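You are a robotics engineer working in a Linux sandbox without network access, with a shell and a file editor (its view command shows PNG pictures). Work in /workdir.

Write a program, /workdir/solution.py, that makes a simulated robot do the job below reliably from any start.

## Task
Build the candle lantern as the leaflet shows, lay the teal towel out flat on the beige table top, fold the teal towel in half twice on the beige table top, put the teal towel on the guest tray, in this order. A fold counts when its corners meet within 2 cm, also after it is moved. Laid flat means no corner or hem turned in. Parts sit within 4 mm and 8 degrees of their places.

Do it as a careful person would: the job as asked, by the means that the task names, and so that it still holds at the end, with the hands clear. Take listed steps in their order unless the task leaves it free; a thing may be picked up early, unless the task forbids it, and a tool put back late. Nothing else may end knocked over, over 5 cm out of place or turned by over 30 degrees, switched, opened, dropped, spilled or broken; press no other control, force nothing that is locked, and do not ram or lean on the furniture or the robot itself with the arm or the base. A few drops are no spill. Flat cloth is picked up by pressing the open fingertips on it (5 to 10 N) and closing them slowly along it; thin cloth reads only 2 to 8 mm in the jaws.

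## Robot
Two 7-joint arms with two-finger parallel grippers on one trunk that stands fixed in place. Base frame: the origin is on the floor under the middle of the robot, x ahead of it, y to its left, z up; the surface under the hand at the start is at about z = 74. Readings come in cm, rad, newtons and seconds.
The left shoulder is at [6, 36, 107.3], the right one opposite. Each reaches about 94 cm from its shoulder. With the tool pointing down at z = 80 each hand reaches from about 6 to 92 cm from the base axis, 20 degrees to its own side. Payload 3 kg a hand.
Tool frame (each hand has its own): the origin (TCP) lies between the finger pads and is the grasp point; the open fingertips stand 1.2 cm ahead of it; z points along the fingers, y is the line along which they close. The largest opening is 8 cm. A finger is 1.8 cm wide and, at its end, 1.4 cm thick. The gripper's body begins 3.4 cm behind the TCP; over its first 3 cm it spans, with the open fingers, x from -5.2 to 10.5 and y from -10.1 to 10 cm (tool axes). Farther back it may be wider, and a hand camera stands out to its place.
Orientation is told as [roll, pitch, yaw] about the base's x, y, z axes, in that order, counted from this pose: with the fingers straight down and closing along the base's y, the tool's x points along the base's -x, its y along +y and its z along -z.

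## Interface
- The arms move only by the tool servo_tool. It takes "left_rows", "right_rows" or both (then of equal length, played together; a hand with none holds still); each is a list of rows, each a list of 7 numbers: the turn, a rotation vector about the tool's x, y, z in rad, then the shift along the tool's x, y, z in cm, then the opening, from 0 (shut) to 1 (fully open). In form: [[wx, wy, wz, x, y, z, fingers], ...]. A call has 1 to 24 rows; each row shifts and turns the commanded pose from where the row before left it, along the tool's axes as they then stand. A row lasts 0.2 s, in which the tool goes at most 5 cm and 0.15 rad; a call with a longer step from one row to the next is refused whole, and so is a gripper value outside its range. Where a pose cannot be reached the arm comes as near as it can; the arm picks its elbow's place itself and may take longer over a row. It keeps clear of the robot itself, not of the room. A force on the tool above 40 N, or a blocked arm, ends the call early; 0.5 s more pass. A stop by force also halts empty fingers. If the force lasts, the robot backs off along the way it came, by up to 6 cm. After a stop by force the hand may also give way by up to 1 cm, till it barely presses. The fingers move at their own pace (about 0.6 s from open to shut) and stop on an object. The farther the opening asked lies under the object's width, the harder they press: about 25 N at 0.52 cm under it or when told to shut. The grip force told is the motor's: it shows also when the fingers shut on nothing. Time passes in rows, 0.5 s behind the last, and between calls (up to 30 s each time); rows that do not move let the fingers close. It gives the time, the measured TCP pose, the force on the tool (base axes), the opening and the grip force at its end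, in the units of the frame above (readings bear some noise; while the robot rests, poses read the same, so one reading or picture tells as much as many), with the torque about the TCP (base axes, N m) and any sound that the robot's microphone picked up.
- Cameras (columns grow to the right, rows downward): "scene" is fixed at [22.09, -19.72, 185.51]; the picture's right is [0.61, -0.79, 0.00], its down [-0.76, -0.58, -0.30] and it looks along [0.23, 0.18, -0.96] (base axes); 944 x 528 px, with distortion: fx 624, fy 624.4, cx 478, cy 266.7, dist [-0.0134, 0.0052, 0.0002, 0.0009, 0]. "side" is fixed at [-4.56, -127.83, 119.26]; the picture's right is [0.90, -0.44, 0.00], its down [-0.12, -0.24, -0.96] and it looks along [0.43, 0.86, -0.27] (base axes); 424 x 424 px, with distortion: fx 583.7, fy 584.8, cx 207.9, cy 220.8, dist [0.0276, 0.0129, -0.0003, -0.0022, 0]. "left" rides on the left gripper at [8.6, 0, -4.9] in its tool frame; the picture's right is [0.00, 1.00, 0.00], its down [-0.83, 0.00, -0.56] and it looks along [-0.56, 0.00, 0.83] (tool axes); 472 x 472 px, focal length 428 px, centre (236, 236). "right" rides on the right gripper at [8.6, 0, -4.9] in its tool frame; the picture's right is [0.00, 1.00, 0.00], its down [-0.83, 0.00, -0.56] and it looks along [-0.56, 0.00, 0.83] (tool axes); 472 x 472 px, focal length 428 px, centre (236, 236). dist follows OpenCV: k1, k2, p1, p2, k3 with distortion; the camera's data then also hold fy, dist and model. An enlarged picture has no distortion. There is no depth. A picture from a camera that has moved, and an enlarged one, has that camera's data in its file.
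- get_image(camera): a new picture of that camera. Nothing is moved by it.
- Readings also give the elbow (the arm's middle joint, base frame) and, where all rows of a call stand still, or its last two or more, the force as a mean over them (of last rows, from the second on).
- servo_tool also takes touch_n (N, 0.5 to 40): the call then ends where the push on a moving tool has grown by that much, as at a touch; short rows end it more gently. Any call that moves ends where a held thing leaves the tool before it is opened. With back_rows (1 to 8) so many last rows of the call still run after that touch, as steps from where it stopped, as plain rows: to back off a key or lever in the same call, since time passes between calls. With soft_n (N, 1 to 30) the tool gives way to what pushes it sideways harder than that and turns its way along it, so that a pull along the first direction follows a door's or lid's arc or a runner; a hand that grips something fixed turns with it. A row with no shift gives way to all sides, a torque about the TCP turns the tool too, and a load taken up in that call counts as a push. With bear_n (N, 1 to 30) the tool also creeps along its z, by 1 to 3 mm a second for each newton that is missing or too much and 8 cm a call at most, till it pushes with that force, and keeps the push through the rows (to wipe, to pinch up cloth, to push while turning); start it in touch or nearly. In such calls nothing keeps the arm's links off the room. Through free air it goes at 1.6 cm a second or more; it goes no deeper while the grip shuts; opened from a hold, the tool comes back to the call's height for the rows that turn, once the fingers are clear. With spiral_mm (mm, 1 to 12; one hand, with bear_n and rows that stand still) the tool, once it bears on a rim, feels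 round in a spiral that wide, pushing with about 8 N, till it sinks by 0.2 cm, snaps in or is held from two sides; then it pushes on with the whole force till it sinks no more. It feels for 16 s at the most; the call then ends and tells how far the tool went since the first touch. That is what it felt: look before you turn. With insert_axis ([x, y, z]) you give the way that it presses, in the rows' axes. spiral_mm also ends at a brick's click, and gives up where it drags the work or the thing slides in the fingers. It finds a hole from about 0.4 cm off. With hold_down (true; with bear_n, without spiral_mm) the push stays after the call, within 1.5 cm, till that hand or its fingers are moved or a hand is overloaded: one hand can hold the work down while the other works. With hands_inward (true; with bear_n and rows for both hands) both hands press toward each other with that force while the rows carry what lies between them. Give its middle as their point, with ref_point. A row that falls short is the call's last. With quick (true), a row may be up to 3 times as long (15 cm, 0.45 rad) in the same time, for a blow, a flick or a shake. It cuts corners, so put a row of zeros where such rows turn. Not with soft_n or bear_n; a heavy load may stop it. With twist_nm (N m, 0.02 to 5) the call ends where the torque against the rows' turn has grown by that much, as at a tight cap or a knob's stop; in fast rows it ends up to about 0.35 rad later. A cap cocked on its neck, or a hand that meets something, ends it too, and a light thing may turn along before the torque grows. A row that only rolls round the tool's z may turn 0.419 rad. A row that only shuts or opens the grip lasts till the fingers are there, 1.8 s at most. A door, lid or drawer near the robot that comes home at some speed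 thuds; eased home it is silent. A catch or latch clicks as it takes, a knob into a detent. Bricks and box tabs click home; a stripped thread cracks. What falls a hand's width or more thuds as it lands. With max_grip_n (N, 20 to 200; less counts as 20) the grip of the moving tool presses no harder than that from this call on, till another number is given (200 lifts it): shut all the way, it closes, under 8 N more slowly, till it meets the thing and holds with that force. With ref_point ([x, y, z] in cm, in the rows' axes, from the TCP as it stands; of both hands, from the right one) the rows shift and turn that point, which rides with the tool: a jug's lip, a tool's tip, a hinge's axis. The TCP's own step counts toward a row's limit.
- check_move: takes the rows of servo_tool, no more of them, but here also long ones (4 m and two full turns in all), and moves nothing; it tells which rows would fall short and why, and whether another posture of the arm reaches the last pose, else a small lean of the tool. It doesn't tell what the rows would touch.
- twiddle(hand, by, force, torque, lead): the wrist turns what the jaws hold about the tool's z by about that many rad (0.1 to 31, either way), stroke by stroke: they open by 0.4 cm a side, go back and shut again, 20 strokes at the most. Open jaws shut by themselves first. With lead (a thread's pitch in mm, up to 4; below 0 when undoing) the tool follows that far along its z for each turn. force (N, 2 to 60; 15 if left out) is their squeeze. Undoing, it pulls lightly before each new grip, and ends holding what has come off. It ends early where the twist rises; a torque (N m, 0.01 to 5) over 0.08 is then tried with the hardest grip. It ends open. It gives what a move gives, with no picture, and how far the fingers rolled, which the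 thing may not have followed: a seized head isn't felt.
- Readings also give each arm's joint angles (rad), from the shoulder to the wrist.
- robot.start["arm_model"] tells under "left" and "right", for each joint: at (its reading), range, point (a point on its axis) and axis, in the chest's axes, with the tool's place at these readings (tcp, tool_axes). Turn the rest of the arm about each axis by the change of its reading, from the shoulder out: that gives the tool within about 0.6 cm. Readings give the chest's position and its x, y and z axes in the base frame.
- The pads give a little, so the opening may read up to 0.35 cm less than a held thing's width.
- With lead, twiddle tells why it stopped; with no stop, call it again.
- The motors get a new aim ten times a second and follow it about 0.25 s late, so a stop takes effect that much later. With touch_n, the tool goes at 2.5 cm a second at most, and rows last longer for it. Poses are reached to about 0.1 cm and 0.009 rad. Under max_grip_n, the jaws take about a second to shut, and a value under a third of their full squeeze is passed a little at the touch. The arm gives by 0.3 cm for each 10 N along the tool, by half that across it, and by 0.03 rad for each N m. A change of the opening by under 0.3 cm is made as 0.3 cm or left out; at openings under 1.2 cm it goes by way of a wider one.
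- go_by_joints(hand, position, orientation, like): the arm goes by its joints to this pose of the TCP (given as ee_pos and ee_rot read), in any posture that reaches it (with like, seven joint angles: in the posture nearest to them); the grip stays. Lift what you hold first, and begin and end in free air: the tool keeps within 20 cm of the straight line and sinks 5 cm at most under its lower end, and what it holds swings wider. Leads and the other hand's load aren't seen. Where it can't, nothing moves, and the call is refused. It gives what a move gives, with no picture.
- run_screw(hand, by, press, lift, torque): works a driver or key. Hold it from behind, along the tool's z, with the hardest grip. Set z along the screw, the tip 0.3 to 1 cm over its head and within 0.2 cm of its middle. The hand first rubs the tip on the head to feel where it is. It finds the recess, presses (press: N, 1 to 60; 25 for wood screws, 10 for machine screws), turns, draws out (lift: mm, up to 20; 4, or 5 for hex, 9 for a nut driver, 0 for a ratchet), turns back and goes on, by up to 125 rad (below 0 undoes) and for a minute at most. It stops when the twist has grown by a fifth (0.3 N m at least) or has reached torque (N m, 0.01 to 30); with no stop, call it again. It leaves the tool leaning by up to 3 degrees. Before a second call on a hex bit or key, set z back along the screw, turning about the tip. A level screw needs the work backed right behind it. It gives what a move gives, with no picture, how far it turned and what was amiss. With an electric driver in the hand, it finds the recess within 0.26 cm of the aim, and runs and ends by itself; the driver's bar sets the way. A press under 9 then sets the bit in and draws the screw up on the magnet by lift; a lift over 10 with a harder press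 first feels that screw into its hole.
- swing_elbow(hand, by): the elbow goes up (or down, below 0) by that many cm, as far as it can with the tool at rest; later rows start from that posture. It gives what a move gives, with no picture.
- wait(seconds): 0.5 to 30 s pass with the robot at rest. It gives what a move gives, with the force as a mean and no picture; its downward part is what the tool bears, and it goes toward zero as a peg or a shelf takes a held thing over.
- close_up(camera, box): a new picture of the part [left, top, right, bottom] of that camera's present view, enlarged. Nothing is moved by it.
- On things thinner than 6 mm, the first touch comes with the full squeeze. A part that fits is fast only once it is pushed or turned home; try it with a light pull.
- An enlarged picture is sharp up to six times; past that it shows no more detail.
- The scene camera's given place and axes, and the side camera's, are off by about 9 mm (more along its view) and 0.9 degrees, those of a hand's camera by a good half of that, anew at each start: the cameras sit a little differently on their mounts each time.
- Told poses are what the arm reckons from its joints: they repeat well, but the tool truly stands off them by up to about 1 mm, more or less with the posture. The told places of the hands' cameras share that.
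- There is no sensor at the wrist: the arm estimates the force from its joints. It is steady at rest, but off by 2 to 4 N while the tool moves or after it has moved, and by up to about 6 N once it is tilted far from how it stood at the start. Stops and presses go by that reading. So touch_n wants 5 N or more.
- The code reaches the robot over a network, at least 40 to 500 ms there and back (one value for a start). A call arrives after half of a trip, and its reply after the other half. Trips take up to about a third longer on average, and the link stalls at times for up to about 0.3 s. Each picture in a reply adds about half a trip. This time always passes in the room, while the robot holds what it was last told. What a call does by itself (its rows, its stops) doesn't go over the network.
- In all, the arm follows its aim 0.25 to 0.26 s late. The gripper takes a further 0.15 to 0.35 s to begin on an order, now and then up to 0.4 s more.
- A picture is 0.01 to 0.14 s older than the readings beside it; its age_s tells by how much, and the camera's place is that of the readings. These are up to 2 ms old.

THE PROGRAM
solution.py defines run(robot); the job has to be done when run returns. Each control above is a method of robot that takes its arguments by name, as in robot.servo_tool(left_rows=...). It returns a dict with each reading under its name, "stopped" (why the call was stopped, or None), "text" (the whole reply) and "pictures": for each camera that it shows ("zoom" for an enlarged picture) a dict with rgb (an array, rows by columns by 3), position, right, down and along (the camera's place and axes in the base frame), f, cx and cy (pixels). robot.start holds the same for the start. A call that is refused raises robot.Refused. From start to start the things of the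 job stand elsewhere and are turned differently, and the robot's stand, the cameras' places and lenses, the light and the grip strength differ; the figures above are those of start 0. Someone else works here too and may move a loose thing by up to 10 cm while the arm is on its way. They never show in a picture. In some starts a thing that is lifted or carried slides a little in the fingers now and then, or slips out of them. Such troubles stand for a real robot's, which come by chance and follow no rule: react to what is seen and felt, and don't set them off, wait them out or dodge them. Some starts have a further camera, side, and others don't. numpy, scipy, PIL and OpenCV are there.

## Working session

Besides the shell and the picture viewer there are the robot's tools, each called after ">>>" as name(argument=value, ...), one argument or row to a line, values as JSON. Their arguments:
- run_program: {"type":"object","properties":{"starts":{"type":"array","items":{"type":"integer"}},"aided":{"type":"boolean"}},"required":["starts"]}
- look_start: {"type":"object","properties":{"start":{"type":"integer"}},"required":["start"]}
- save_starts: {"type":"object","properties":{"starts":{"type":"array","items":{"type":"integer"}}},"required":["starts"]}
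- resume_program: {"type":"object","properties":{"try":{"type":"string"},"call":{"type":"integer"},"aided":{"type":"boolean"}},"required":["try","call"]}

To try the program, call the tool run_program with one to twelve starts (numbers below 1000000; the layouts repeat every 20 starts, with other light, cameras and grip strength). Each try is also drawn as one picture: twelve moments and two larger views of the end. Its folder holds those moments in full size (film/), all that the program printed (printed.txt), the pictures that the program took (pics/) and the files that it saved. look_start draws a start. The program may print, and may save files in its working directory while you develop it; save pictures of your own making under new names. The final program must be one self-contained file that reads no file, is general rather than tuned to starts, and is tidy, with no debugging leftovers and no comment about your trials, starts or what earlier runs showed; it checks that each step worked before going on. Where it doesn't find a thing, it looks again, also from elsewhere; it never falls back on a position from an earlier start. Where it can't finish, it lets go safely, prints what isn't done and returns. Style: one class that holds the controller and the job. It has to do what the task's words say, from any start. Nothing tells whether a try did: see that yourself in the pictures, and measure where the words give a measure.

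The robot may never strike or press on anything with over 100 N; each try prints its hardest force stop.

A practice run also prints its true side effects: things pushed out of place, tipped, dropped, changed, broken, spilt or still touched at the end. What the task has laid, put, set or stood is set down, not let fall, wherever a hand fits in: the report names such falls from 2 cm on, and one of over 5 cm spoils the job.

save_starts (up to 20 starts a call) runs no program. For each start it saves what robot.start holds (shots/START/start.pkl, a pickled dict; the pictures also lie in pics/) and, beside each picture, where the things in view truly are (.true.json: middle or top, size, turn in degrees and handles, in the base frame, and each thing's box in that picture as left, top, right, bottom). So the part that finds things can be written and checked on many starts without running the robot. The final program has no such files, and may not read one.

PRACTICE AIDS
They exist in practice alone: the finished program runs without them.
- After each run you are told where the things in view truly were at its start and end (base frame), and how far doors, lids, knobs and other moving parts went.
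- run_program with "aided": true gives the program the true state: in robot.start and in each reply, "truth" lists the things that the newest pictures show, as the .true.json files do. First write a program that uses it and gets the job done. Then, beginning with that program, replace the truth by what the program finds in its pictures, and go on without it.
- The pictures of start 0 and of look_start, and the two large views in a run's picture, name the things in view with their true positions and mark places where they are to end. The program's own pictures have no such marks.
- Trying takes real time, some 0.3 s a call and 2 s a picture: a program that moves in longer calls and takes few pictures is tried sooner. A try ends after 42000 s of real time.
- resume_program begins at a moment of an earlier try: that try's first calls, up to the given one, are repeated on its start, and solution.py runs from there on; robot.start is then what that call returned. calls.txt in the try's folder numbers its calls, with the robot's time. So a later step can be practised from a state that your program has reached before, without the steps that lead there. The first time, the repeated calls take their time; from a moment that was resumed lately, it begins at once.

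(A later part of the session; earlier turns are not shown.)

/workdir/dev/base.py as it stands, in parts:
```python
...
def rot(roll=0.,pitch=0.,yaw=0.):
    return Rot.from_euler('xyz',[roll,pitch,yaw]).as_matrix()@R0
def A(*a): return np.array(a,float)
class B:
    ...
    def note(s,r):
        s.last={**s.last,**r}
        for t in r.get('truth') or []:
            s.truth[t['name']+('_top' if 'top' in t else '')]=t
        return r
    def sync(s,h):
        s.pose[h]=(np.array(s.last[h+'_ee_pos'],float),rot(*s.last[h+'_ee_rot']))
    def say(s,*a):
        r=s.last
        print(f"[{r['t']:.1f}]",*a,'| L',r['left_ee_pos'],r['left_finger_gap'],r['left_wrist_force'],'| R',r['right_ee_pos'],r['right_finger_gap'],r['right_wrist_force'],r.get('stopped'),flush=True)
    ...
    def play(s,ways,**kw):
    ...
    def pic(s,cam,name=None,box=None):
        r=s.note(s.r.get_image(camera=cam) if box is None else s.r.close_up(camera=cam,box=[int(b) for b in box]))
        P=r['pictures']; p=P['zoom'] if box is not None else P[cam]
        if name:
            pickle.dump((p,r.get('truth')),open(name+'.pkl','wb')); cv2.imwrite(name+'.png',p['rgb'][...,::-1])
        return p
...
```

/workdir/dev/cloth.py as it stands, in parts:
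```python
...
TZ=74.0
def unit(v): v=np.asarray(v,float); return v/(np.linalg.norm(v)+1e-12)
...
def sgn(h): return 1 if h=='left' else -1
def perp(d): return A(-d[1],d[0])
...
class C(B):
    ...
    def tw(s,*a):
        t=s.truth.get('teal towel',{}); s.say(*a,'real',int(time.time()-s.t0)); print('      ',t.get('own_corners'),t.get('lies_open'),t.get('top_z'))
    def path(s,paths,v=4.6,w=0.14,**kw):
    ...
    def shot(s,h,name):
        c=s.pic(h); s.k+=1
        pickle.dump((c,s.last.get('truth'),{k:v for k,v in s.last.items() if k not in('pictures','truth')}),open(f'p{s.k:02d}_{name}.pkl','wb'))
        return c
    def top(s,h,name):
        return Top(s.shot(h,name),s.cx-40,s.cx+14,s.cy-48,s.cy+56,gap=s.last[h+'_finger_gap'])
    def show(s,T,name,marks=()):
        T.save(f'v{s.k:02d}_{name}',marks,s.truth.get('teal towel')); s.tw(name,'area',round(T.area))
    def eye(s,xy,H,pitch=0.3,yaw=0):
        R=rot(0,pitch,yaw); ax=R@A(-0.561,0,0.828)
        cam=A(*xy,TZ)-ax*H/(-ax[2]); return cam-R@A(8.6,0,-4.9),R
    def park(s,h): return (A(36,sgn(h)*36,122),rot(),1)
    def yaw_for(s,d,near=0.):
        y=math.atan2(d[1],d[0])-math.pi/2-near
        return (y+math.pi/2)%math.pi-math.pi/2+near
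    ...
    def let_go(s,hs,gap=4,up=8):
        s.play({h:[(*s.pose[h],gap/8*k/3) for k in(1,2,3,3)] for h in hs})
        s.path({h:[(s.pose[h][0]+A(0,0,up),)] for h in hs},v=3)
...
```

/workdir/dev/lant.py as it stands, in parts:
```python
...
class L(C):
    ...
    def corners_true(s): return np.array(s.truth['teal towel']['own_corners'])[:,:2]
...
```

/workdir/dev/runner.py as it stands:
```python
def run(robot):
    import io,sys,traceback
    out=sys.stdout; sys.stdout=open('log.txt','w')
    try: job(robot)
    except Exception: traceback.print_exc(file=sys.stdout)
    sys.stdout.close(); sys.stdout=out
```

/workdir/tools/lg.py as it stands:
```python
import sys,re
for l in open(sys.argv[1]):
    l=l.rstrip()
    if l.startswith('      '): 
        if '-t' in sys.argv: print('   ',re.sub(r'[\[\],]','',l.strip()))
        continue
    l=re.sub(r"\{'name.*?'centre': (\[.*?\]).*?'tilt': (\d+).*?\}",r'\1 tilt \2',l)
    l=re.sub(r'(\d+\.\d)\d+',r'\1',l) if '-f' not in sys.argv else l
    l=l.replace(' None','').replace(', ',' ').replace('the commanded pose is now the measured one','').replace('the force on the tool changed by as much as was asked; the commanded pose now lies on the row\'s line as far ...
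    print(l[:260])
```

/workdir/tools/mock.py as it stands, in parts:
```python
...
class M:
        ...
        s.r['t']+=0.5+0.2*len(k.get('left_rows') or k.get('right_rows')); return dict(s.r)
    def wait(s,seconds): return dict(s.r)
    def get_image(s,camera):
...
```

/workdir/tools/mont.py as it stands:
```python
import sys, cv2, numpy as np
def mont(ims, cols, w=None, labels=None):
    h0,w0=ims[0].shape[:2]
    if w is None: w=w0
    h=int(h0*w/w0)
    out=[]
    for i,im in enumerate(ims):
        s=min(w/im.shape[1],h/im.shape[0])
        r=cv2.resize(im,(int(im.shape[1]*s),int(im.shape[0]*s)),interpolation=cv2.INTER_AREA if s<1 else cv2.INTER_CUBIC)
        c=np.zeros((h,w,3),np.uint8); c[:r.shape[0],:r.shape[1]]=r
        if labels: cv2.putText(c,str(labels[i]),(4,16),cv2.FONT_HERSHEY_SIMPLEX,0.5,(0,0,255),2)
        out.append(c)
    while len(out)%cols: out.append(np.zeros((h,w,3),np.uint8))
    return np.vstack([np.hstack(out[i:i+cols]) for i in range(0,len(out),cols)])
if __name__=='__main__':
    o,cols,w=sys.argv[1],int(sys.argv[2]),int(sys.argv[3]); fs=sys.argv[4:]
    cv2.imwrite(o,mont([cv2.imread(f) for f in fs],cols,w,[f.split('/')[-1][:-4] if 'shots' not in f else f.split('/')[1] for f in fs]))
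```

View /workdir/start0/pics/000_scene.png

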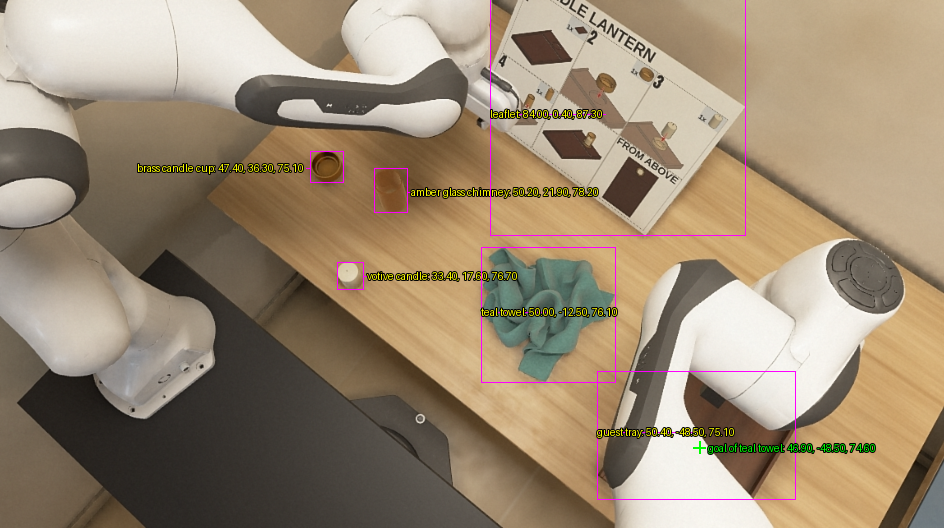

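```bash
cd /workdir; ls runs/009_start18 runs/009_start18/pics; cat runs/009_start18/calls.txt | tail -20 | cut -c1-200; python tools/lg.py runs/009_start18/log.txt -t; ls runs/006_start18
```

```text
runs/009_start18:
calls.txt
f1l.pkl
f1l.png
f1r.pkl
f1r.png
film
film.png
g00l.pkl
g00l.png
g00r.pkl
g00r.png
h1.pkl
h1.png
h2.pkl
h2.png
log.txt
p01_fold1.pkl
pics
printed.txt
solution.py
v01_fold1.png

runs/009_start18/pics:
170_scene.json
170_scene.png
171_right.json
171_right.png
177_right.json
177_right.png
178_left.json
178_left.png
181_side.json
181_side.png
182_left.json
182_left.png
183_right.json
183_right.png
188_right.json
188_right.png
189_side.json
189_side.png
137 243.2 s servo_tool
138 246.5 s servo_tool
139 246.6 s get_image
140 246.8 s get_image
141 250.1 s servo_tool
142 252.1 s servo_tool
143 253.6 s servo_tool
144 260.7 s servo_tool
145 260.8 s get_image
146 261.0 s get_image
147 262.8 s servo_tool
148 266.4 s servo_tool
149 266.6 s get_image
150 266.7 s get_image
151 266.9 s get_image
152 274.2 s servo_tool
153 275.6 s servo_tool
154 279.2 s servo_tool
155 279.4 s get_image
156 279.6 s get_image
[246.5] start real 3 | L [50.3 32.1 110.0] 7.9 [-0.1 0.3 0.3] | R [48.9 -0.1 124.1] 7.9 [-0.4 -0.6 -1.5]
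    67.6 22.5 74.3 38.3 22.3 74.3 38.6 -22.3 74.6 68.1 -22.0 74.5 1.0 74.8
[253.6] touch 1.5 | L [40.2 20.2 75.7] 4.5 [0.0 0.9 2.4] | R [40.3 -20.1 75.6] 4.7 [-2.1 -1.2 2.7]
[260.7] pinched 8.6 [0.1 0.1] | L [40.4 20.1 75.6] 1.3 [0.2 -0.6 4.0] | R [40.5 -20.0 75.7] 1.2 [-2.6 -1.5 2.4] row 13 (right hand): the held thing left the tool; 
[262.8] lifted [3.8 26.0] | L [40.4 20.1 77.5] 0.4 [-0.6 -0.3 1.1] | R [40.5 -19.9 77.5] 0.5 [-1.4 -0.9 -0.4]
[266.4] fold1 held real 180 | L [66.1 20.5 76.6] 0.4 [-0.3 -2.1 2.7] | R [66.6 -20.0 76.6] 0.4 [-1.6 0.7 0.9]
    66.0 22.5 74.2 66.3 22.3 75.4 66.5 -21.5 77.0 66.2 -22.2 74.3 0.47 77.0
SHORT left 13.0 [ 36.  36. 122.] [43.8 31.9 112.2] [0.4 -0.6 -0.2 2.5 -0.1 1.1 0.6] row 11 (left hand): the arm was blocked (forearm on something outside);  row 11 (left hand): the arm was blocked (forearm on something outside); 
SHORT right 12.1 [ 48.9   0.         124.1] [53.5 -4.9 114.0] [0.5 0.1 -0.0 1.6 0.2 1.4 0.8] row 11 (left hand): the arm was blocked (forearm on something outside);  row 11 (left hand): the arm was blocked (forearm on something outside); 
[279.2] fold1 area 639 real 305 | L [43.8 31.9 112.2] 7.9 [-1.0 1.2 2.0] | R [53.5 -4.9 114.0] 7.9 [-2.6 -2.4 -1.3]
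    64.8 22.4 74.3 69.2 22.3 75.0 69.1 -22.1 74.3 64.8 -22.2 74.3 0.56 75.9
calls.txt
film
film.png
g31r.pkl
g31r.png
g33l.pkl
g33l.png
g34l.pkl
g34l.png
g34r.pkl
g34r.png
g35l.pkl
g35l.png
g35r.pkl
g35r.png
g36l.pkl
g36l.png
g36r.pkl
g36r.png
h33.pkl
h33.png
h34.pkl
h34.png
h35.pkl
h35.png
log.txt
p01_parts.pkl
p02_tray.pkl
p03_pocket.pkl
p04_pocket.pkl
p05_pocket.pkl
p06_pocket.pkl
p07_hover_cup.pkl
p08_grip_cup.pkl
p09_held_cup.pkl
p10_over_cup.pkl
p11_done_cup.pkl
p12_hover_candle.pkl
p13_grip_candle.pkl
p14_held_candle.pkl
p15_left_candle.pkl
p16_hover_candle.pkl
p17_grip_candle.pkl
p18_held_candle.pkl
p19_over_candle.pkl
p20_done_candle.pkl
p21_hover_chimney.pkl
p22_grip_chimney.pkl
p23_held_chimney.pkl
p24_left_chimney.pkl
p25_hover_chimney.pkl
p26_grip_chimney.pkl
p27_held_chimney.pkl
p28_over_chimney.pkl
p29_done_chimney.pkl
p30_heap.pkl
p31_first.pkl
p32_tail.pkl
p33_tailtip.pkl
p34_M.pkl
p35_flat.pkl
p36_flat.pkl
pics
printed.txt
scene.pkl
scene.png
solution.py
v30_heap.png
v31_first.png
v32_tail.png
v33_tailtip.png
v34_M.png
v35_flat.png
v36_flat.png
```

```bash
cd /workdir/runs/009_start18; python ../../tools/mont.py ../../v/a.png 3 400 g00l.png g00r.png h1.png f1l.png f1r.png pics/188_right.png
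```

```text
(no output)
```

View /workdir/v/a.png

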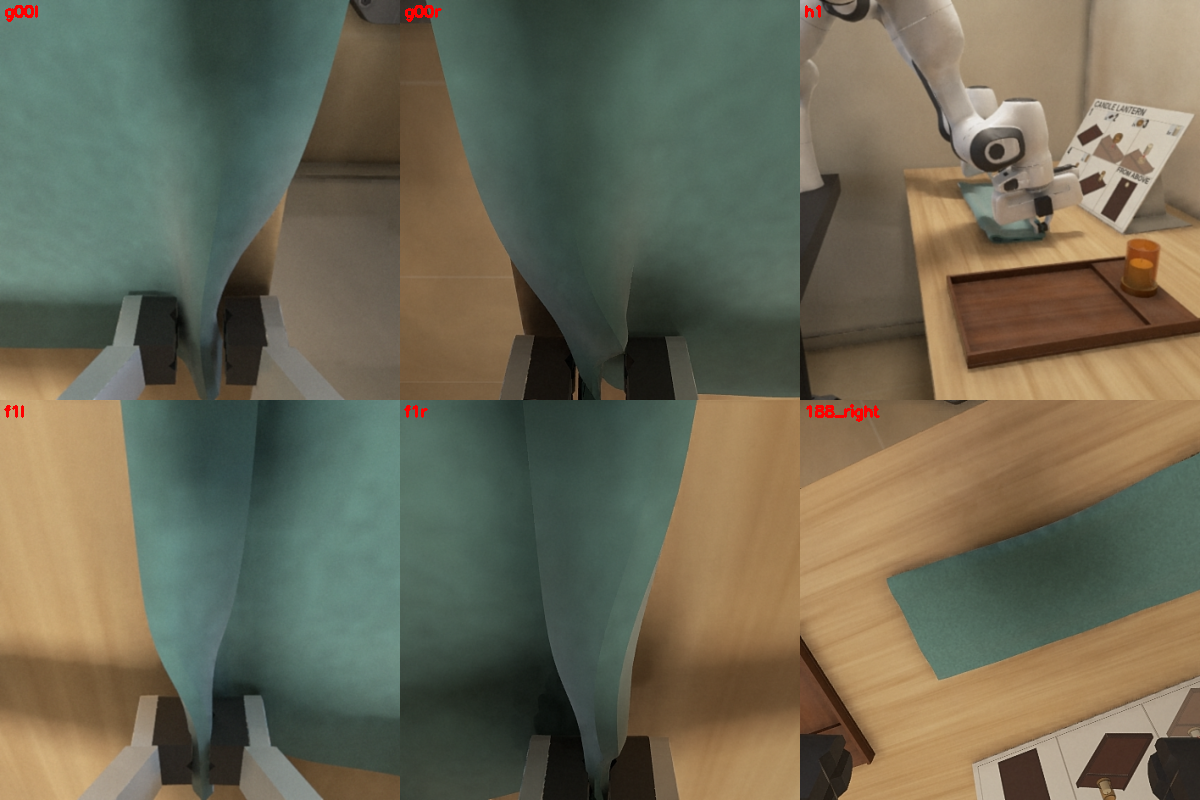

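```bash
cd /workdir; cat dev/fk.py; python - <<'E'
import pickle,numpy as np,glob
p=pickle.load(open('runs/009_start18/p01_fold1.pkl','rb'))
print({k:v for k,v in p[2].items() if 'left' in k})
s=pickle.load(open('shots/18/start.pkl','rb'))
print(s['arm_model']['left'])
print({k:v for k,v in s.items() if k not in('pictures','arm_model','text')})
for f in sorted(glob.glob('runs/006_start18/p*.pkl')):
    r=pickle.load(open(f,'rb'))[2]; print(f[-20:],np.round(r['left_ee_pos']),np.round(r['left_ee_rot'],1),np.round(r['left_joint angles'],1),np.round(r['left_elbow']))
E
```

```text
import numpy as np
from scipy.spatial.transform import Rotation as Rot
def fk(m,q):
    P=np.array(m['point']+[m['tcp']],float); Ax=np.array(m['axis'],float); T=np.array(m['tool_axes']).T
    for i in range(7):
        R=Rot.from_rotvec(Ax[i]/np.linalg.norm(Ax[i])*(q[i]-m['at'][i])).as_matrix()
        P[i+1:]=(P[i+1:]-P[i])@R.T+P[i]; Ax[i+1:]=Ax[i+1:]@R.T; T=R@T
    return P+[0,0,107.3],Ax,T
{'left_ee_pos': [43.8, 31.99, 112.29], 'left_ee_rot': [-0.053, -0.04, 0.393], 'left_wrist_force': [-1.0, 1.2, 2.0], 'left_wrist_torque': [-0.24, -0.32, -0.03], 'left_finger_gap': 7.99, 'left_finger_force': 0.1, 'left_joint angles': [0.419, -0.621, -0.279, 2.52, -0.152, 1.166, 0.634], 'left_elbow': [-3.99, 42.88, 137.59], "left joints allow a turn about the tool's z of": [5.061, -2.618], 'left_mean force': [-0.64, -0.77, 3.71], 'the left forearm leant on something, up to 74 N': '', 'stopped in row 11 (left hand)': 'the arm was blocked (forearm on something outside); the commanded pose is now the measured one'}
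{'at': [0.31974, 0.11292, 0.08412, 2.1876, -0.01204, 0.84142, 0.41033], 'range': [[-2.86234, 2.86234], [-1.72788, 1.72788], [-2.86234, 2.86234], [0.10472, 3.03687], [-2.86234, 2.86234], [-0.57596, 3.12414], [-3.64774, 2.07694]], 'point': [[6.0, 36.0, 0.0], [6.0, 36.0, 0.0], [9.38, 34.88, 31.4], [16.92, 31.65, 30.47], [48.24, 18.09, 11.03], [48.24, 18.09, 11.03], [56.3, 14.56, 0.33]], 'axis': [[0.0, 0.0, -1.0], [0.3144, 0.9493, 0.0], [-0.107, 0.0354, -0.9936], [0.3925, 0.9197, -0.0095], [-0.6833, 0.2985, 0.6664], [0.3999, 0.9166, -0.0005], [0.0002, 0.0005, 1.0]], 'slides': [False, False, False, False, False, False, False], 'tcp': [56.3, 14.56, -9.67], 'tool_axes': [[-1.0, 0.001, 0.0002], [0.001, 1.0, -0.0005], [-0.0002, -0.0005, -1.0]]}
{'stopped': None, 't': 0.0, 'left_ee_pos': [56.28, 14.57, 97.63], 'left_ee_rot': [0.0, 0.0, 0.0], 'left_wrist_force': [0.0, 0.0, 0.0], 'left_wrist_torque': [0.0, 0.0, 0.0], 'left_finger_gap': 7.99, 'left_finger_force': 0.1, 'left_joint angles': [0.319, 0.113, 0.084, 2.187, -0.012, 0.841, 0.41], 'left_elbow': [16.9, 31.7, 137.82], 'right_ee_pos': [56.45, -30.23, 100.95], 'right_ee_rot': [0.0, -0.001, 0.002], 'right_wrist_force': [0.0, 0.0, 0.0], 'right_wrist_torque': [0.0, 0.0, 0.0], 'right_finger_gap': 7.99, 'right_finger_force': 0.0, 'right_joint angles': [0.089, -0.045, 0.024, 2.292, 0.0, 0.894, 0.112], 'right_elbow': [12.8, -35.21, 139.2], 'chest position': [-0.0, 0.0, 107.3], 'chest axes': [[1.0, 0.0004, 0.0], [-0.0004, 1.0, 0.0], [0.0, 0.0, 1.0]]}
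tart18/p01_parts.pkl [ 53.  22. 115.] [ 0.   0.3 -0. ] [ 0.2 -0.   0.   1.9  0.1  1.6  0.2] [ 13.  34. 139.]
start18/p02_tray.pkl [ 53.  22. 115.] [ 0.   0.3 -0. ] [ 0.2 -0.   0.   1.9  0.1  1.6  0.2] [ 13.  34. 139.]
art18/p03_pocket.pkl [ 53.  22. 115.] [ 0.   0.3 -0. ] [ 0.2 -0.   0.   1.9  0.1  1.6  0.2] [ 13.  34. 139.]
art18/p04_pocket.pkl [ 53.  22. 115.] [ 0.   0.3 -0. ] [ 0.2 -0.   0.   1.9  0.1  1.6  0.2] [ 13.  34. 139.]
art18/p05_pocket.pkl [ 53.  22. 115.] [ 0.   0.3 -0. ] [ 0.2 -0.   0.   1.9  0.1  1.6  0.2] [ 13.  34. 139.]
art18/p06_pocket.pkl [ 53.  22. 115.] [ 0.   0.3 -0. ] [ 0.2 -0.   0.   1.9  0.1  1.6  0.2] [ 13.  34. 139.]
18/p07_hover_cup.pkl [ 50.  32. 110.] [ 0.  0. -0.] [ 0.2 -0.3 -0.1  2.3 -0.   1.1  0.1] [  4.  37. 140.]
t18/p08_grip_cup.pkl [ 50.  32. 110.] [ 0.  0. -0.] [ 0.2 -0.3 -0.1  2.3 -0.   1.1  0.1] [  4.  37. 140.]
t18/p09_held_cup.pkl [ 50.  32. 110.] [ 0.  0. -0.] [ 0.2 -0.3 -0.1  2.3 -0.   1.1  0.1] [  4.  37. 140.]
t18/p10_over_cup.pkl [ 50.  32. 110.] [ 0.  0. -0.] [ 0.2 -0.3 -0.1  2.3 -0.   1.1  0.1] [  4.  37. 140.]
t18/p11_done_cup.pkl [ 50.  32. 110.] [ 0.  0. -0.] [ 0.2 -0.3 -0.1  2.3 -0.   1.1  0.1] [  4.  37. 140.]
p12_hover_candle.pkl [78. 14. 90.] [ 0.  0. -0.] [ 0.3  0.8  0.   1.3 -0.   1.1  0.3] [ 33.  28. 123.]
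/p13_grip_candle.pkl [77. 14. 78.] [ 0.  0. -0.] [ 0.3  1.   0.   1.2 -0.   0.9  0.3] [ 36.  27. 117.]
/p14_held_candle.pkl [44. 12. 88.] [ 0.  0. -0.] [ 0.4  0.1  0.1  2.6 -0.   0.5  0.6] [ 15.  31. 138.]
/p15_left_candle.pkl [ 50.  32. 110.] [-0.  0. -0.] [ 0.2 -0.3 -0.1  2.4 -0.   1.1  0.1] [  4.  38. 140.]
p16_hover_candle.pkl [ 50.  32. 110.] [ 0.  0. -0.] [ 0.2 -0.3 -0.1  2.4 -0.   1.1  0.1] [  4.  38. 140.]
/p17_grip_candle.pkl [ 50.  32. 110.] [ 0.  0. -0.] [ 0.2 -0.3 -0.1  2.4 -0.   1.1  0.1] [  4.  38. 140.]
/p18_held_candle.pkl [ 50.  32. 110.] [ 0. -0. -0.] [ 0.2 -0.3 -0.1  2.4 -0.   1.1  0.1] [  4.  38. 140.]
/p19_over_candle.pkl [ 50.  32. 110.] [ 0.  0. -0.] [ 0.2 -0.3 -0.1  2.4 -0.   1.1  0.1] [  4.  38. 140.]
/p20_done_candle.pkl [ 50.  32. 110.] [ 0.  0. -0.] [ 0.2 -0.3 -0.1  2.4 -0.   1.1  0.1] [  4.  38. 140.]
21_hover_chimney.pkl [68. 31. 93.] [ 0.  0. -0.] [ 0.2  0.4 -0.1  1.9  0.1  0.8  0. ] [ 25.  33. 134.]
p22_grip_chimney.pkl [68. 31. 81.] [-0. -0. -0.] [ 0.2  0.6 -0.1  1.9  0.1  0.6  0. ] [ 31.  32. 128.]
p23_held_chimney.pkl [44. 12. 91.] [ 0. -0. -0.] [0.5 0.  0.1 2.6 0.  0.6 0.6] [ 13.  32. 139.]
p24_left_chimney.pkl [ 50.  32. 110.] [ 0. -0. -0.] [ 0.3 -0.3 -0.2  2.3 -0.1  1.1  0.1] [  4.  38. 140.]
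25_hover_chimney.pkl [ 50.  32. 110.] [ 0. -0. -0.] [ 0.3 -0.3 -0.2  2.3 -0.1  1.1  0.1] [  4.  38. 140.]
p26_grip_chimney.pkl [ 50.  32. 110.] [ 0. -0. -0.] [ 0.3 -0.3 -0.2  2.3 -0.1  1.1  0.1] [  4.  38. 140.]
p27_held_chimney.pkl [ 50.  32. 110.] [ 0. -0. -0.] [ 0.3 -0.3 -0.2  2.3 -0.1  1.1  0.1] [  4.  38. 140.]
p28_over_chimney.pkl [ 50.  32. 110.] [ 0. -0. -0.] [ 0.3 -0.3 -0.2  2.3 -0.1  1.1  0.1] [  4.  38. 140.]
p29_done_chimney.pkl [ 50.  32. 110.] [ 0. -0. -0.] [ 0.3 -0.3 -0.2  2.3 -0.1  1.1  0.1] [  4.  38. 140.]
start18/p30_heap.pkl [ 50.  32. 110.] [ 0. -0. -0.] [ 0.3 -0.3 -0.2  2.3 -0.1  1.1  0.1] [  4.  38. 140.]
tart18/p31_first.pkl [ 50.  32. 110.] [ 0. -0. -0.] [ 0.3 -0.3 -0.2  2.3 -0.1  1.1  0.1] [  4.  38. 140.]
start18/p32_tail.pkl [ 51.  10. 107.] [ 0.   0.3 -0. ] [0.4 0.1 0.  1.9 0.1 1.4 0.4] [ 16.  31. 138.]
rt18/p33_tailtip.pkl [64. 12. 90.] [ 0.  -0.  -0.5] [ 0.4  0.5  0.   1.9 -0.   0.8 -0.1] [ 26.  28. 132.]
06_start18/p34_M.pkl [ 50.  32. 110.] [-0.  0. -0.] [ 0.2 -0.3 -0.1  2.3 -0.   1.1  0.1] [  4.  37. 140.]
start18/p35_flat.pkl [ 50.  32. 110.] [-0.  0. -0.] [ 0.3 -0.3 -0.2  2.3 -0.1  1.1  0.1] [  4.  38. 140.]
start18/p36_flat.pkl [ 50.  32. 110.] [0. 0. 0.] [ 0.7 -0.4 -0.6  2.3 -0.2  1.2  0.3] [  4.  43. 139.]
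```

```bash
cd /workdir
cat > dev/e7.py <<'E'
def pinch2(s,G,gap,force=9.5,thick=0.5,end=1.3):
    s.path({h:[(A(*xy,TZ+thick+6),R,gap/8),(A(*xy,TZ+thick+2.4),)] for h,(xy,R) in G.items()},v=3)
    f0=np.mean([s.last[h+'_wrist_force'][2] for h in G])
    s.path({h:[(A(*xy,TZ+thick+1.1),)] for h,(xy,R) in G.items()},v=0.5,touch_n=8)
    s.say('touch'); n=math.ceil((gap-end)/0.36); F=float(np.clip(force+f0,force-1,force+3))
    gs=[gap]*3+list(np.linspace(gap,end,n+1)[1:])+[0]
    for k in range(3):
        r=s.play({h:[(*s.pose[h],g/8) for g in gs] for h in G},bear_n=F); s.say('pinched',[s.last[h+'_finger_force'] for h in G])
        if not r['stopped']: break
        g=max(s.last[h+'_finger_gap'] for h in G); gs=[x for x in gs if x<g-0.1] or [0]
    for h in G: s.grip[h]=0
    s.path({h:[(s.pose[h][0]+A(0,0,2.),)] for h in G},v=1.5); s.say('lifted')
def job(robot):
    s=L(robot); s.pic('right'); s.tw('start')
    s.park=lambda h:(A(52,sgn(h)*33,116),rot(),1)
    s.note(robot.go_by_joints(hand='left',position=[52,33,116],orientation=[0,0,0],like=[0.07,-0.2,0,2.2,0,1.1,0.07])); s.sync('left'); s.say('reset',s.last['left_joint angles'],s.last['left_elbow'])
    K=s.corners_true(); o=np.argsort(K[:,0]); near,far=K[o[:2]],K[o[2:]]; near=near[np.argsort(near[:,1])]; fi=o[2:][np.argsort(far[:,1])]; far=K[fi]
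    G={};U={};Wd={}
    for i,h in enumerate(('right','left')):
        u=unit(far[i]-near[i]); w=unit(near[1-i]-near[i]); a,b,gap=2.0,2.0,4.6
        G[h]=(near[i]+a*u+b*w,rot(0,0,s.yaw_for(u,1.57*sgn(h)))); U[h]=(u,w); Wd[h]=np.linalg.norm(far[i]-near[i])
    s.path({h:[(A(*G[h][0],TZ+18),G[h][1],0.6)] for h in G}); s.say('over',s.last['left_joint angles'],s.last['left_elbow'])
    pinch2(s,G,gap)
    RR={h:Rot.from_rotvec(A(0,-0.2,0)).as_matrix()@G[h][1] for h in G}
    s.path({h:[(A(*(G[h][0]+f*U[h][0]),TZ+1.2+z),RR[h] if f>5 else None) for f,z in((3,7),(11,12),(16,11))] for h in G},v=2.5)
    s.shot('left','mid'); s.shot('right','mid'); s.tw('mid'); far=s.corners_true()[fi]; P={}
    for i,h in enumerate(('right','left')):
        u,w=U[h]; M=(far[i]-G[h][0])@u; Lh=Wd[h]-M; tg=far[i]-Lh*u+2*w; print(h,M,Lh,tg)
        P[h]=[(A(*(tg-1.5*u),TZ+7),),(A(*tg,TZ+4.2),),(A(*tg,TZ+2.8),)]
    s.path(P,v=2.5); s.shot('left','held'); s.tw('fold1 held')
    s.let_go(G); s.shot('left','rel'); s.tw('released')
    s.path({'left':[s.park('left')],'right':[(*s.eye(far.mean(0)-A(7,0),55,0.4),1)]}); T=s.top('right','fold1'); s.show(T,'fold1'); s.say('parked',s.last['left_joint angles'],s.last['left_elbow'])
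    # fold 2
    (c0,c1),(w,l),ang=cv2.minAreaRect(T.pts.astype(np.float32)); c=A(c0,c1); u=A(math.cos(math.radians(ang)),math.sin(math.radians(ang)))
    if w>l: w,l=l,w
    else: u=perp(u)
    u*=-np.sign(u[1]); v=perp(u); print('strip',c,w,l,u,v)
    a,gap=2.4,5.6; xy=c-u*(l/2-a)+1.5*v; R=rot(0,0,s.yaw_for(u))
    s.path({'right':[s.park('right')],'left':[(A(*xy,TZ+16),R,0.7)]})
    pinch2(s,{'left':(xy,R)},gap,thick=1.1,end=2.4); s.pic('side','h1'); s.shot('left','pinch2'); s.tw('pinch2')
    R2=Rot.from_rotvec(-0.2*A(*v,0)).as_matrix()@R
    s.path({'left':[(A(*(xy+f*u),TZ+1.2+z),R2 if f>5 else None) for f,z in((4,10),(16,18),(28,15))]},v=2.5); s.pic('side','h2'); s.shot('left','mid2'); s.tw('mid2')
    K=s.corners_true(); e=K[np.argsort(K[:,1])[:2]].mean(0); M=(e-xy)@u; Lh=l-M; tg=xy+(M-Lh)*u; print(M,Lh,tg)
    s.path({'left':[(A(*(tg-1.5*u),TZ+9),),(A(*tg,TZ+5.2),),(A(*tg,TZ+3.8),)]},v=2.5); s.pic('side','h3'); s.shot('left','held2'); s.tw('held2')
    s.let_go(['left'],5.5)
    s.path({'left':[s.park('left')]}); s.path({'right':[(*s.eye(c+u*l/4,40,0.4),1)]}); T=s.top('right','fold2'); s.show(T,'fold2'); s.pic('side','h4')
    (c0,c1),(w,l),ang=cv2.minAreaRect(T.pts.astype(np.float32)); c=A(c0,c1); u=A(math.cos(math.radians(ang)),math.sin(math.radians(ang)))
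    if w>l: w,l=l,w
    else: u=perp(u)
    u*=np.sign(u[1]); print('packet',c,w,l,u)
    xy=c; R=rot(0,0,s.yaw_for(u))
    s.path({'right':[(A(*xy,TZ+16),R,1)]})
    pinch2(s,{'right':(xy,R)},8,force=11,thick=2.4,end=3); s.pic('side','h5'); s.shot('right','pinch3'); s.tw('pinch3')
    bay=A(s.cx-16.5,s.cy-34.5); R=rot(0,0,-math.pi/2)
    s.path({'right':[(A(*xy,TZ+18),),(A(*bay,TZ+18),R)]},v=3); s.pic('side','h6'); s.tw('carried')
    s.path({'right':[(A(*bay,TZ+4.5),)]},v=2); s.pic('side','h7'); s.tw('down')
    s.let_go(['right'],8)
    s.path({'right':[(*s.eye(bay,40,0.4),1)]}); T=s.top('right','tray'); s.show(T,'tray'); s.pic('side','h8')
E
cat dev/base.py dev/cloth.py dev/lant.py dev/e7.py dev/runner.py > solution.py
sed -i 's/    def wait(s,seconds): return dict(s.r)/    def wait(s,seconds): return dict(s.r)\n    def go_by_joints(s,hand,position,orientation,like=None):\n        s.r[hand+"_ee_pos"]=list(position); s.r[hand+"_ee_rot"]=list(orientation); return dict(s.r)/' tools/mock.py
python tools/mock.py 18; tail -5 /tmp/mock/log.txt | cut -c1-200
```

```text
       [[61.0, -8.5, 74.3], [74.8, -5.3, 75.4], [67.1, -28.9, 74.3], [53.9, -10.4, 75.0]] 0.28 80.1
[63.2] down real 0 | L [52.0, 33.0, 116.0] 8.0 [0.0, 0.0, 0.0] | R [56.9, -48.5, 78.5] 0.6 [0.0, 0.0, 0.0] None
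       [[61.0, -8.5, 74.3], [74.8, -5.3, 75.4], [67.1, -28.9, 74.3], [53.9, -10.4, 75.0]] 0.28 80.1
[68.9] tray area 0 real 0 | L [52.0, 33.0, 116.0] 8.0 [0.0, 0.0, 0.0] | R [54.99, -48.5, 106.14] 8.0 [0.0, 0.0, 0.0] None
       [[61.0, -8.5, 74.3], [74.8, -5.3, 75.4], [67.1, -28.9, 74.3], [53.9, -10.4, 75.0]] 0.28 80.1
```

>>> resume_program(
  try="runs/006_start18",
  call=138,
  aided=true,
)

```text
start 18: the program ran to its end; ended at 348 s after 53 calls; force stops 0; side effects: none; picture: runs/010_start18/film.png
truly, at the start (base frame, cm): brass candle cup middle [45.7, 14.0, 75.1], turned 26.0 degrees; votive candle middle [77.5, 14.0, 76.7], turned 110.0 degrees; amber glass chimney middle [68.1, 30.9, 78.2], turned -30.0 degrees; teal towel middle [64.9, -14.2, 76.1], its own corners [[61.0, -8.5, 74.3], [74.8, -5.3, 75.4], [67.1, -28.9, 74.3], [53.9, -10.4, 75.0]], 28% lying open; beige table top top [73.4, -14.0, 74.0], turned -90.0 degrees; guest tray top [56.9, -48.5, 74.6], turned -90.0 degrees; guest tray middle [60.4, -48.5, 75.1], turned -90.0 degrees; leaflet middle [93.0, -2.0, 87.3], turned -86.0 degrees
truly, at the end (base frame, cm): brass candle cup middle [74.0, -48.4, 75.7], turned 26.0 degrees; votive candle middle [74.0, -48.3, 77.7], turned 110.0 degrees; amber glass chimney middle [74.0, -48.3, 79.2], turned -30.0 degrees; teal towel middle [55.6, -48.8, 77.3], its own corners [[47.6, -54.6, 76.6], [46.3, -54.8, 74.9], [52.6, -56.0, 74.9], [56.3, -55.1, 74.9]], 18% lying open; beige table top top [73.4, -14.0, 74.0], turned -90.0 degrees; guest tray middle [60.4, -48.5, 75.1], turned -90.0 degrees
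```

```bash
cd /workdir/runs/010_start18; python ../../tools/lg.py log.txt -t; python ../../tools/mont.py ../../v/a.png 4 340 h1.png h2.png h3.png h4.png h5.png h6.png h7.png h8.png v*fold1.png v*fold2.png v*tray.png
```

```text
[246.5] start real 3 | L [50.3 32.1 110.0] 7.9 [-0.1 0.3 0.3] | R [48.9 -0.1 124.1] 7.9 [-0.4 -0.6 -1.5]
    67.6 22.5 74.3 38.3 22.3 74.3 38.6 -22.3 74.6 68.1 -22.0 74.5 1.0 74.8
[248.8] reset [0.0 -0.3 0.0 2.1 -0.0 1.2 0.0] [4.1 36.1 139.9] | L [51.9 33.0 115.9] 7.9 [-1.2 -0.5 0.3] | R [48.9 -0.2 124.0] 7.9 [0.2 0.7 -0.9]
[252.0] over [-0.0 -0.2 0.4 2.7 0.2 0.6 1.8] [4.8 32.1 139.7] | L [40.2 20.2 92.0] 4.8 [0.7 1.0 2.7] | R [40.4 -20.2 91.9] 4.7 [-1.2 0.3 -1.0]
[255.7] touch | L [40.1 20.1 75.7] 4.5 [-0.5 1.7 3.5] | R [40.3 -20.1 75.7] 4.7 [-2.5 0.1 2.3]
[264.4] pinched [10.1 7.6] | L [40.3 20.1 75.5] 0.6 [1.2 -0.5 11.2] | R [40.5 -20.0 75.5] 0.4 [-0.4 1.9 10.9]
[266.1] lifted | L [40.1 20.2 77.1] 0.4 [-0.2 0.0 0.8] | R [40.3 -20.1 77.1] 0.4 [-1.5 0.8 -1.5]
[268.7] mid real 172 | L [56.2 20.4 85.7] 0.4 [-2.2 -1.7 1.9] | R [56.4 -20.2 85.6] 0.4 [-2.1 0.0 0.2]
    65.9 22.4 74.3 56.4 22.5 84.6 56.2 -21.5 86.3 66.2 -22.1 74.5 0.52 86.6
right 25.5 3.9 [ 62.2 -20.1]
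left 25.6 3.7 [62.2 20.3]
[270.9] fold1 held real 187 | L [62.0 20.4 76.3] 0.4 [0.5 -1.8 3.6] | R [62.1 -20.3 76.3] 0.4 [-1.9 0.0 1.9]
    65.4 22.4 74.3 62.2 22.5 75.2 61.9 -21.5 77.0 65.9 -22.2 74.6 0.5 77.4
[275.2] released real 222 | L [62.1 20.4 84.3] 4.0 [-1.3 -1.3 1.5] | R [62.1 -20.2 84.2] 4.0 [-0.8 0.1 0.6]
    63.9 22.3 74.3 64.6 22.0 76.2 64.6 -22.4 75.0 64.3 -22.1 74.4 0.51 76.2
[278.6] fold1 area 658 real 231 | L [52.1 32.9 115.6] 7.9 [-1.1 0.8 1.3] | R [54.2 0.0 120.6] 7.9 [-1.7 -1.3 0.2]
    63.9 22.3 74.3 64.6 22.0 76.2 64.6 -22.4 75.0 64.3 -22.1 74.4 0.51 76.2
[278.6] parked [0.4 -0.3 -0.3 2.1 -0.1 1.2 0.1] [4.7 39.2 139.8] | L [52.1 32.9 115.6] 7.9 [-1.1 0.8 1.3] | R [54.2 0.0 120.6] 7.9 [-1.7 -1.3 0.2]
strip [58.0  0.4] 15.5 45.6 [-0.0 -0.9] [ 0.9 -0.0]
[286.0] touch | L [59.7 21.0 75.9] 5.5 [-1.0 0.8 6.6] | R [52.0 -32.9 115.5] 7.9 [-1.0 -1.2 -1.4]
[294.4] pinched [8.9] | L [59.8 20.8 75.8] 0.7 [-0.2 -2.3 11.3] | R [52.0 -32.9 115.5] 7.9 [-1.0 -1.6 -1.3]
[295.7] lifted | L [59.7 20.9 77.4] 0.7 [-0.8 -0.5 0.8] | R [52.0 -32.9 115.5] 7.9 [-1.3 -1.0 -0.6]
[295.7] pinch2 real 372 | L [59.7 20.9 77.4] 0.7 [-0.8 -0.5 0.8] | R [52.0 -32.9 115.5] 7.9 [-1.3 -1.0 -0.6]
    63.6 21.6 76.1 63.8 23.3 77.6 65.6 -19.9 75.0 65.3 -19.7 74.4 0.5 78.3
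[300.0] mid2 real 425 | L [59.4 -7.1 89.4] 0.7 [-1.0 1.0 2.0] | R [52.0 -32.9 115.5] 7.9 [-0.9 -0.9 -0.6]
    63.3 -6.7 87.8 63.6 -4.9 89.0 65.6 -19.9 75.0 65.3 -19.7 74.4 0.26 90.0
40.5 5.0 [ 59.3 -14.6]
[302.4] held2 real 457 | L [59.4 -14.5 77.4] 0.7 [-1.9 -0.9 7.5] | R [52.0 -32.9 115.5] 7.9 [-2.0 -0.3 -1.7]
    63.3 -14.0 76.1 63.7 -12.5 77.1 65.6 -19.9 75.0 65.3 -19.7 74.4 0.26 79.7
[314.2] fold2 area 351 real 547 | L [52.0 32.7 115.7] 7.9 [1.1 1.2 2.8] | R [55.9 -11.0 105.6] 7.9 [-2.1 -0.8 -0.6]
    62.9 -16.7 76.7 64.3 -18.7 75.3 65.9 -17.5 74.9 65.5 -17.3 74.3 0.27 77.9
packet [58.3 -6.5] 16.0 23.2 [0.0 0.9]
[319.4] touch | L [52.0 32.7 115.7] 7.9 [1.3 0.6 2.3] | R [58.1 -6.8 77.0] 7.9 [-1.9 -0.3 2.1]
[324.3] pinched [24.9] | L [52.0 32.7 115.7] 7.9 [1.1 0.4 2.3] | R [58.2 -6.6 76.8] 2.1 [-2.0 0.6 11.2]
[326.3] lifted | L [52.0 32.7 115.7] 7.9 [0.6 0.2 2.4] | R [58.0 -6.7 78.1] 2.0 [-1.2 0.2 0.6]
[326.3] pinch3 real 680 | L [52.0 32.7 115.7] 7.9 [0.6 0.2 2.4] | R [58.0 -6.7 78.1] 2.0 [-1.2 0.2 0.6]
    62.9 -14.0 76.7 63.7 -15.7 75.3 65.3 -14.7 74.9 65.0 -14.5 74.3 0.17 80.9
[331.2] carried real 758 | L [52.0 32.7 115.7] 7.9 [-0.4 -0.9 2.8] | R [56.8 -48.5 91.3] 1.9 [-2.9 -1.2 -0.5]
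    51.8 -54.3 85.6 53.5 -55.0 82.2 54.4 -55.9 81.8 55.7 -54.7 80.1 0.1 94.0
[333.7] down real 804 | L [52.0 32.7 115.7] 7.9 [-1.2 0.3 1.2] | R [57.0 -48.7 78.7] 1.9 [-0.8 -1.7 15.6]
    49.9 -54.2 77.4 49.0 -54.9 74.9 52.4 -56.0 74.9 56.4 -55.1 74.8 0.15 81.6
[347.2] tray area 213 real 964 | L [52.0 32.7 115.7] 7.9 [-0.5 0.2 2.4] | R [54.9 -48.5 105.6] 7.9 [-1.0 -1.6 -2.3]
    47.6 -54.6 76.6 46.3 -54.8 74.9 52.6 -56.0 74.9 56.3 -55.1 74.9 0.18 82.0
```

View /workdir/v/a.png

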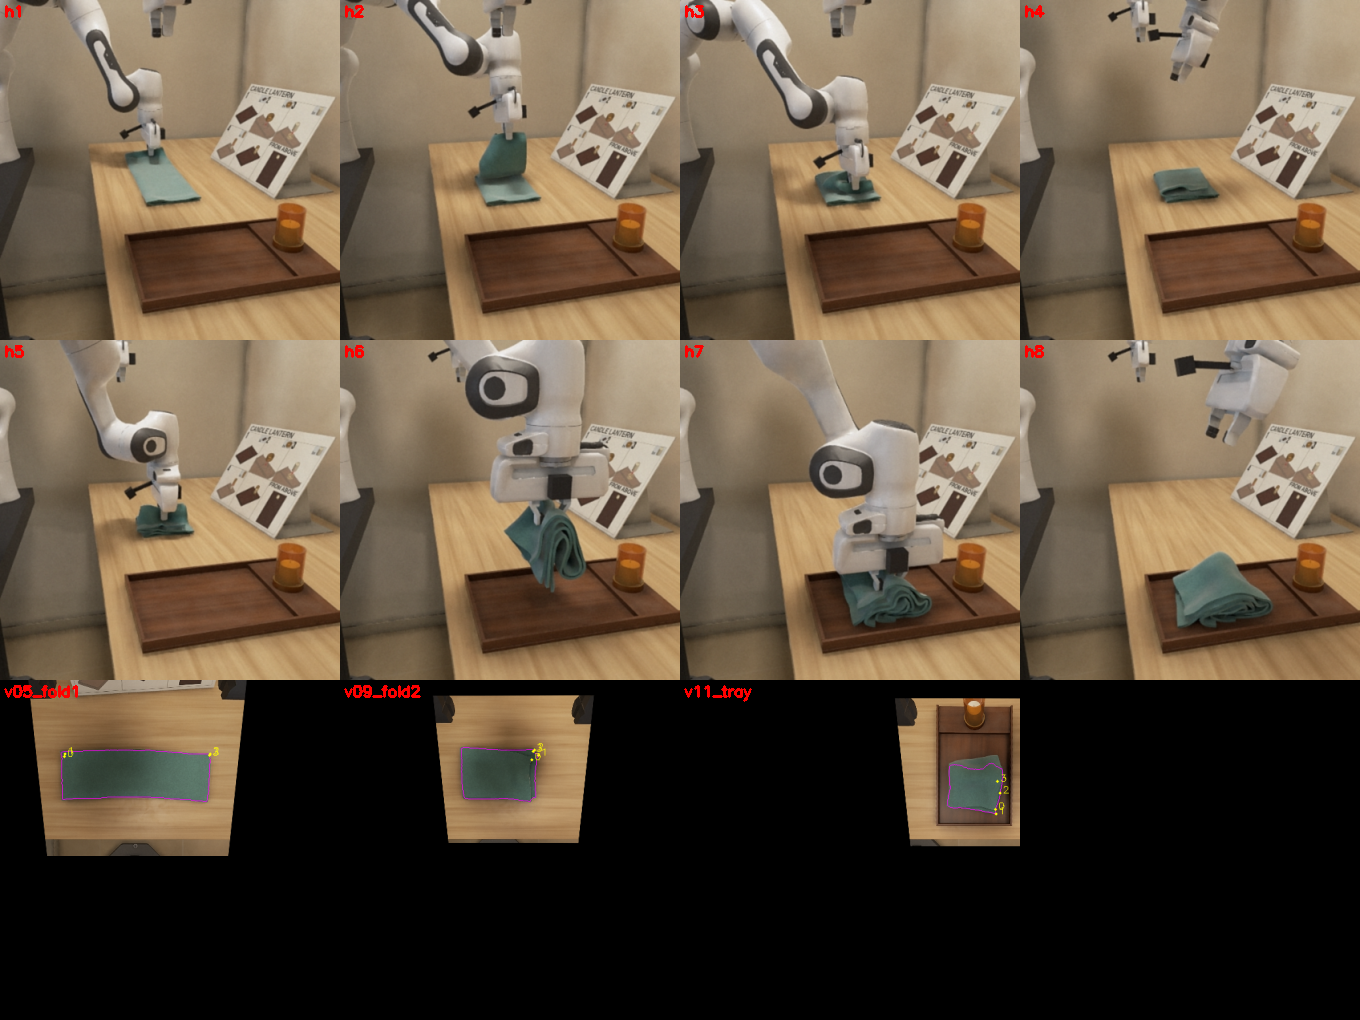

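```bash
cd /workdir
python - <<'E'
s=open('/workdir/dev/e7.py').read()
s=s.replace("def job(robot):","""def release(s,U,gap,up=8):
    g0={h:s.last[h+'_finger_gap'] for h in U}; n=4
    s.play({h:[(s.pose[h][0]+A(*U[h],0)*(gap-g0[h])/2*max(0,min(k-1,n))/n,s.pose[h][1],(g0[h]+(gap-g0[h])*min(k,n)/n)/8) for k in range(1,n+3)] for h in U})
    s.tw('opened',s.pic('left') and '')
    s.path({h:[(s.pose[h][0]+A(0,0,up),)] for h in U},v=2)
def job(robot):""")
s=s.replace("tg=far[i]-Lh*u+2*w;","tg=far[i]-(Lh+0.4)*u+2*w+A(0,-1);")
s=s.replace("s.let_go(G); s.shot","release(s,{h:U[h][0] for h in G},4); s.shot")
s=s.replace("+1.5*v; R=","+1.0*v; R=")
s=s.replace("tg=xy+(M-Lh)*u;","tg=xy+(M-Lh)*u; e=K[np.argsort(K[:,1])[:2]].mean(0); tg=tg+v*((e-tg)@v-(w/2-1.0-0.4));")
s=s.replace("s.let_go(['left'],5.5)","release(s,{'left':u},5.5)")
i=s.index("    xy=c; R=")
s=s[:i]+"""    v=-perp(u); xy=c-u*(l/2-3.4)+1.5*v; R=rot(0,0,s.yaw_for(u))
    s.path({'right':[(A(*xy,TZ+16),R,1)]})
    pinch2(s,{'right':(xy,R)},8,force=11,thick=1.8,end=3); s.pic('side','h5'); s.shot('right','pinch3'); s.tw('pinch3')
    bay=A(s.cx-16.5,s.cy-34.5); R=rot(0,0,-math.pi/2); e=A(-1,0); b=bay+A(0,-1.5)
    s.path({'right':[(A(*(xy+3*u),TZ+11),),(A(*(xy+8*u),TZ+20),),(A(*(xy+9*u),TZ+25),),(A(*(b-7*e),TZ+25),R)]},v=2.5); s.pic('side','h6'); s.tw('carried')
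    s.path({'right':[(A(*(b-7*e),TZ+20),),(A(*(b-0*e),TZ+15),),(A(*(b+6*e),TZ+8),),(A(*(b+8*e),TZ+4.2),)]},v=2); s.pic('side','h7'); s.tw('down')
    release(s,{'right':e},7)
    s.path({'right':[(*s.eye(bay,40,0.4),1)]}); T=s.top('right','tray'); s.show(T,'tray'); s.pic('side','h8')
"""
open('/workdir/dev/e8.py','w').write(s)
E
cat dev/base.py dev/cloth.py dev/lant.py dev/e8.py dev/runner.py > solution.py
python tools/mock.py 18; tail -2 /tmp/mock/log.txt | cut -c1-200
```

```text
[75.0] tray area 0 real 0 | L [52.0, 33.0, 116.0] 8.0 [0.0, 0.0, 0.0] | R [54.99, -48.5, 106.14] 8.0 [0.0, 0.0, 0.0] None
       [[61.0, -8.5, 74.3], [74.8, -5.3, 75.4], [67.1, -28.9, 74.3], [53.9, -10.4, 75.0]] 0.28 80.1
```

>>> resume_program(
  try="runs/006_start18",
  call=138,
  aided=true,
)

```text
start 18: the program ran to its end; ended at 350 s after 57 calls; force stops 0; side effects: none; picture: runs/011_start18/film.png
truly, at the start (base frame, cm): brass candle cup middle [45.7, 14.0, 75.1], turned 26.0 degrees; votive candle middle [77.5, 14.0, 76.7], turned 110.0 degrees; amber glass chimney middle [68.1, 30.9, 78.2], turned -30.0 degrees; teal towel middle [64.9, -14.2, 76.1], its own corners [[61.0, -8.5, 74.3], [74.8, -5.3, 75.4], [67.1, -28.9, 74.3], [53.9, -10.4, 75.0]], 28% lying open; beige table top top [73.4, -14.0, 74.0], turned -90.0 degrees; guest tray top [56.9, -48.5, 74.6], turned -90.0 degrees; guest tray middle [60.4, -48.5, 75.1], turned -90.0 degrees; leaflet middle [93.0, -2.0, 87.3], turned -86.0 degrees
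truly, at the end (base frame, cm): brass candle cup middle [74.0, -48.4, 75.7], turned 26.0 degrees; votive candle middle [74.0, -48.3, 77.7], turned 110.0 degrees; amber glass chimney middle [74.0, -48.3, 79.2], turned -30.0 degrees; teal towel middle [58.0, -49.3, 76.8], its own corners [[65.6, -54.2, 74.9], [44.3, -53.0, 76.6], [43.8, -54.7, 74.9], [51.7, -52.0, 74.9]], 25% lying open; beige table top top [73.4, -14.0, 74.0], turned -90.0 degrees; guest tray middle [60.4, -48.5, 75.1], turned -90.0 degrees
```

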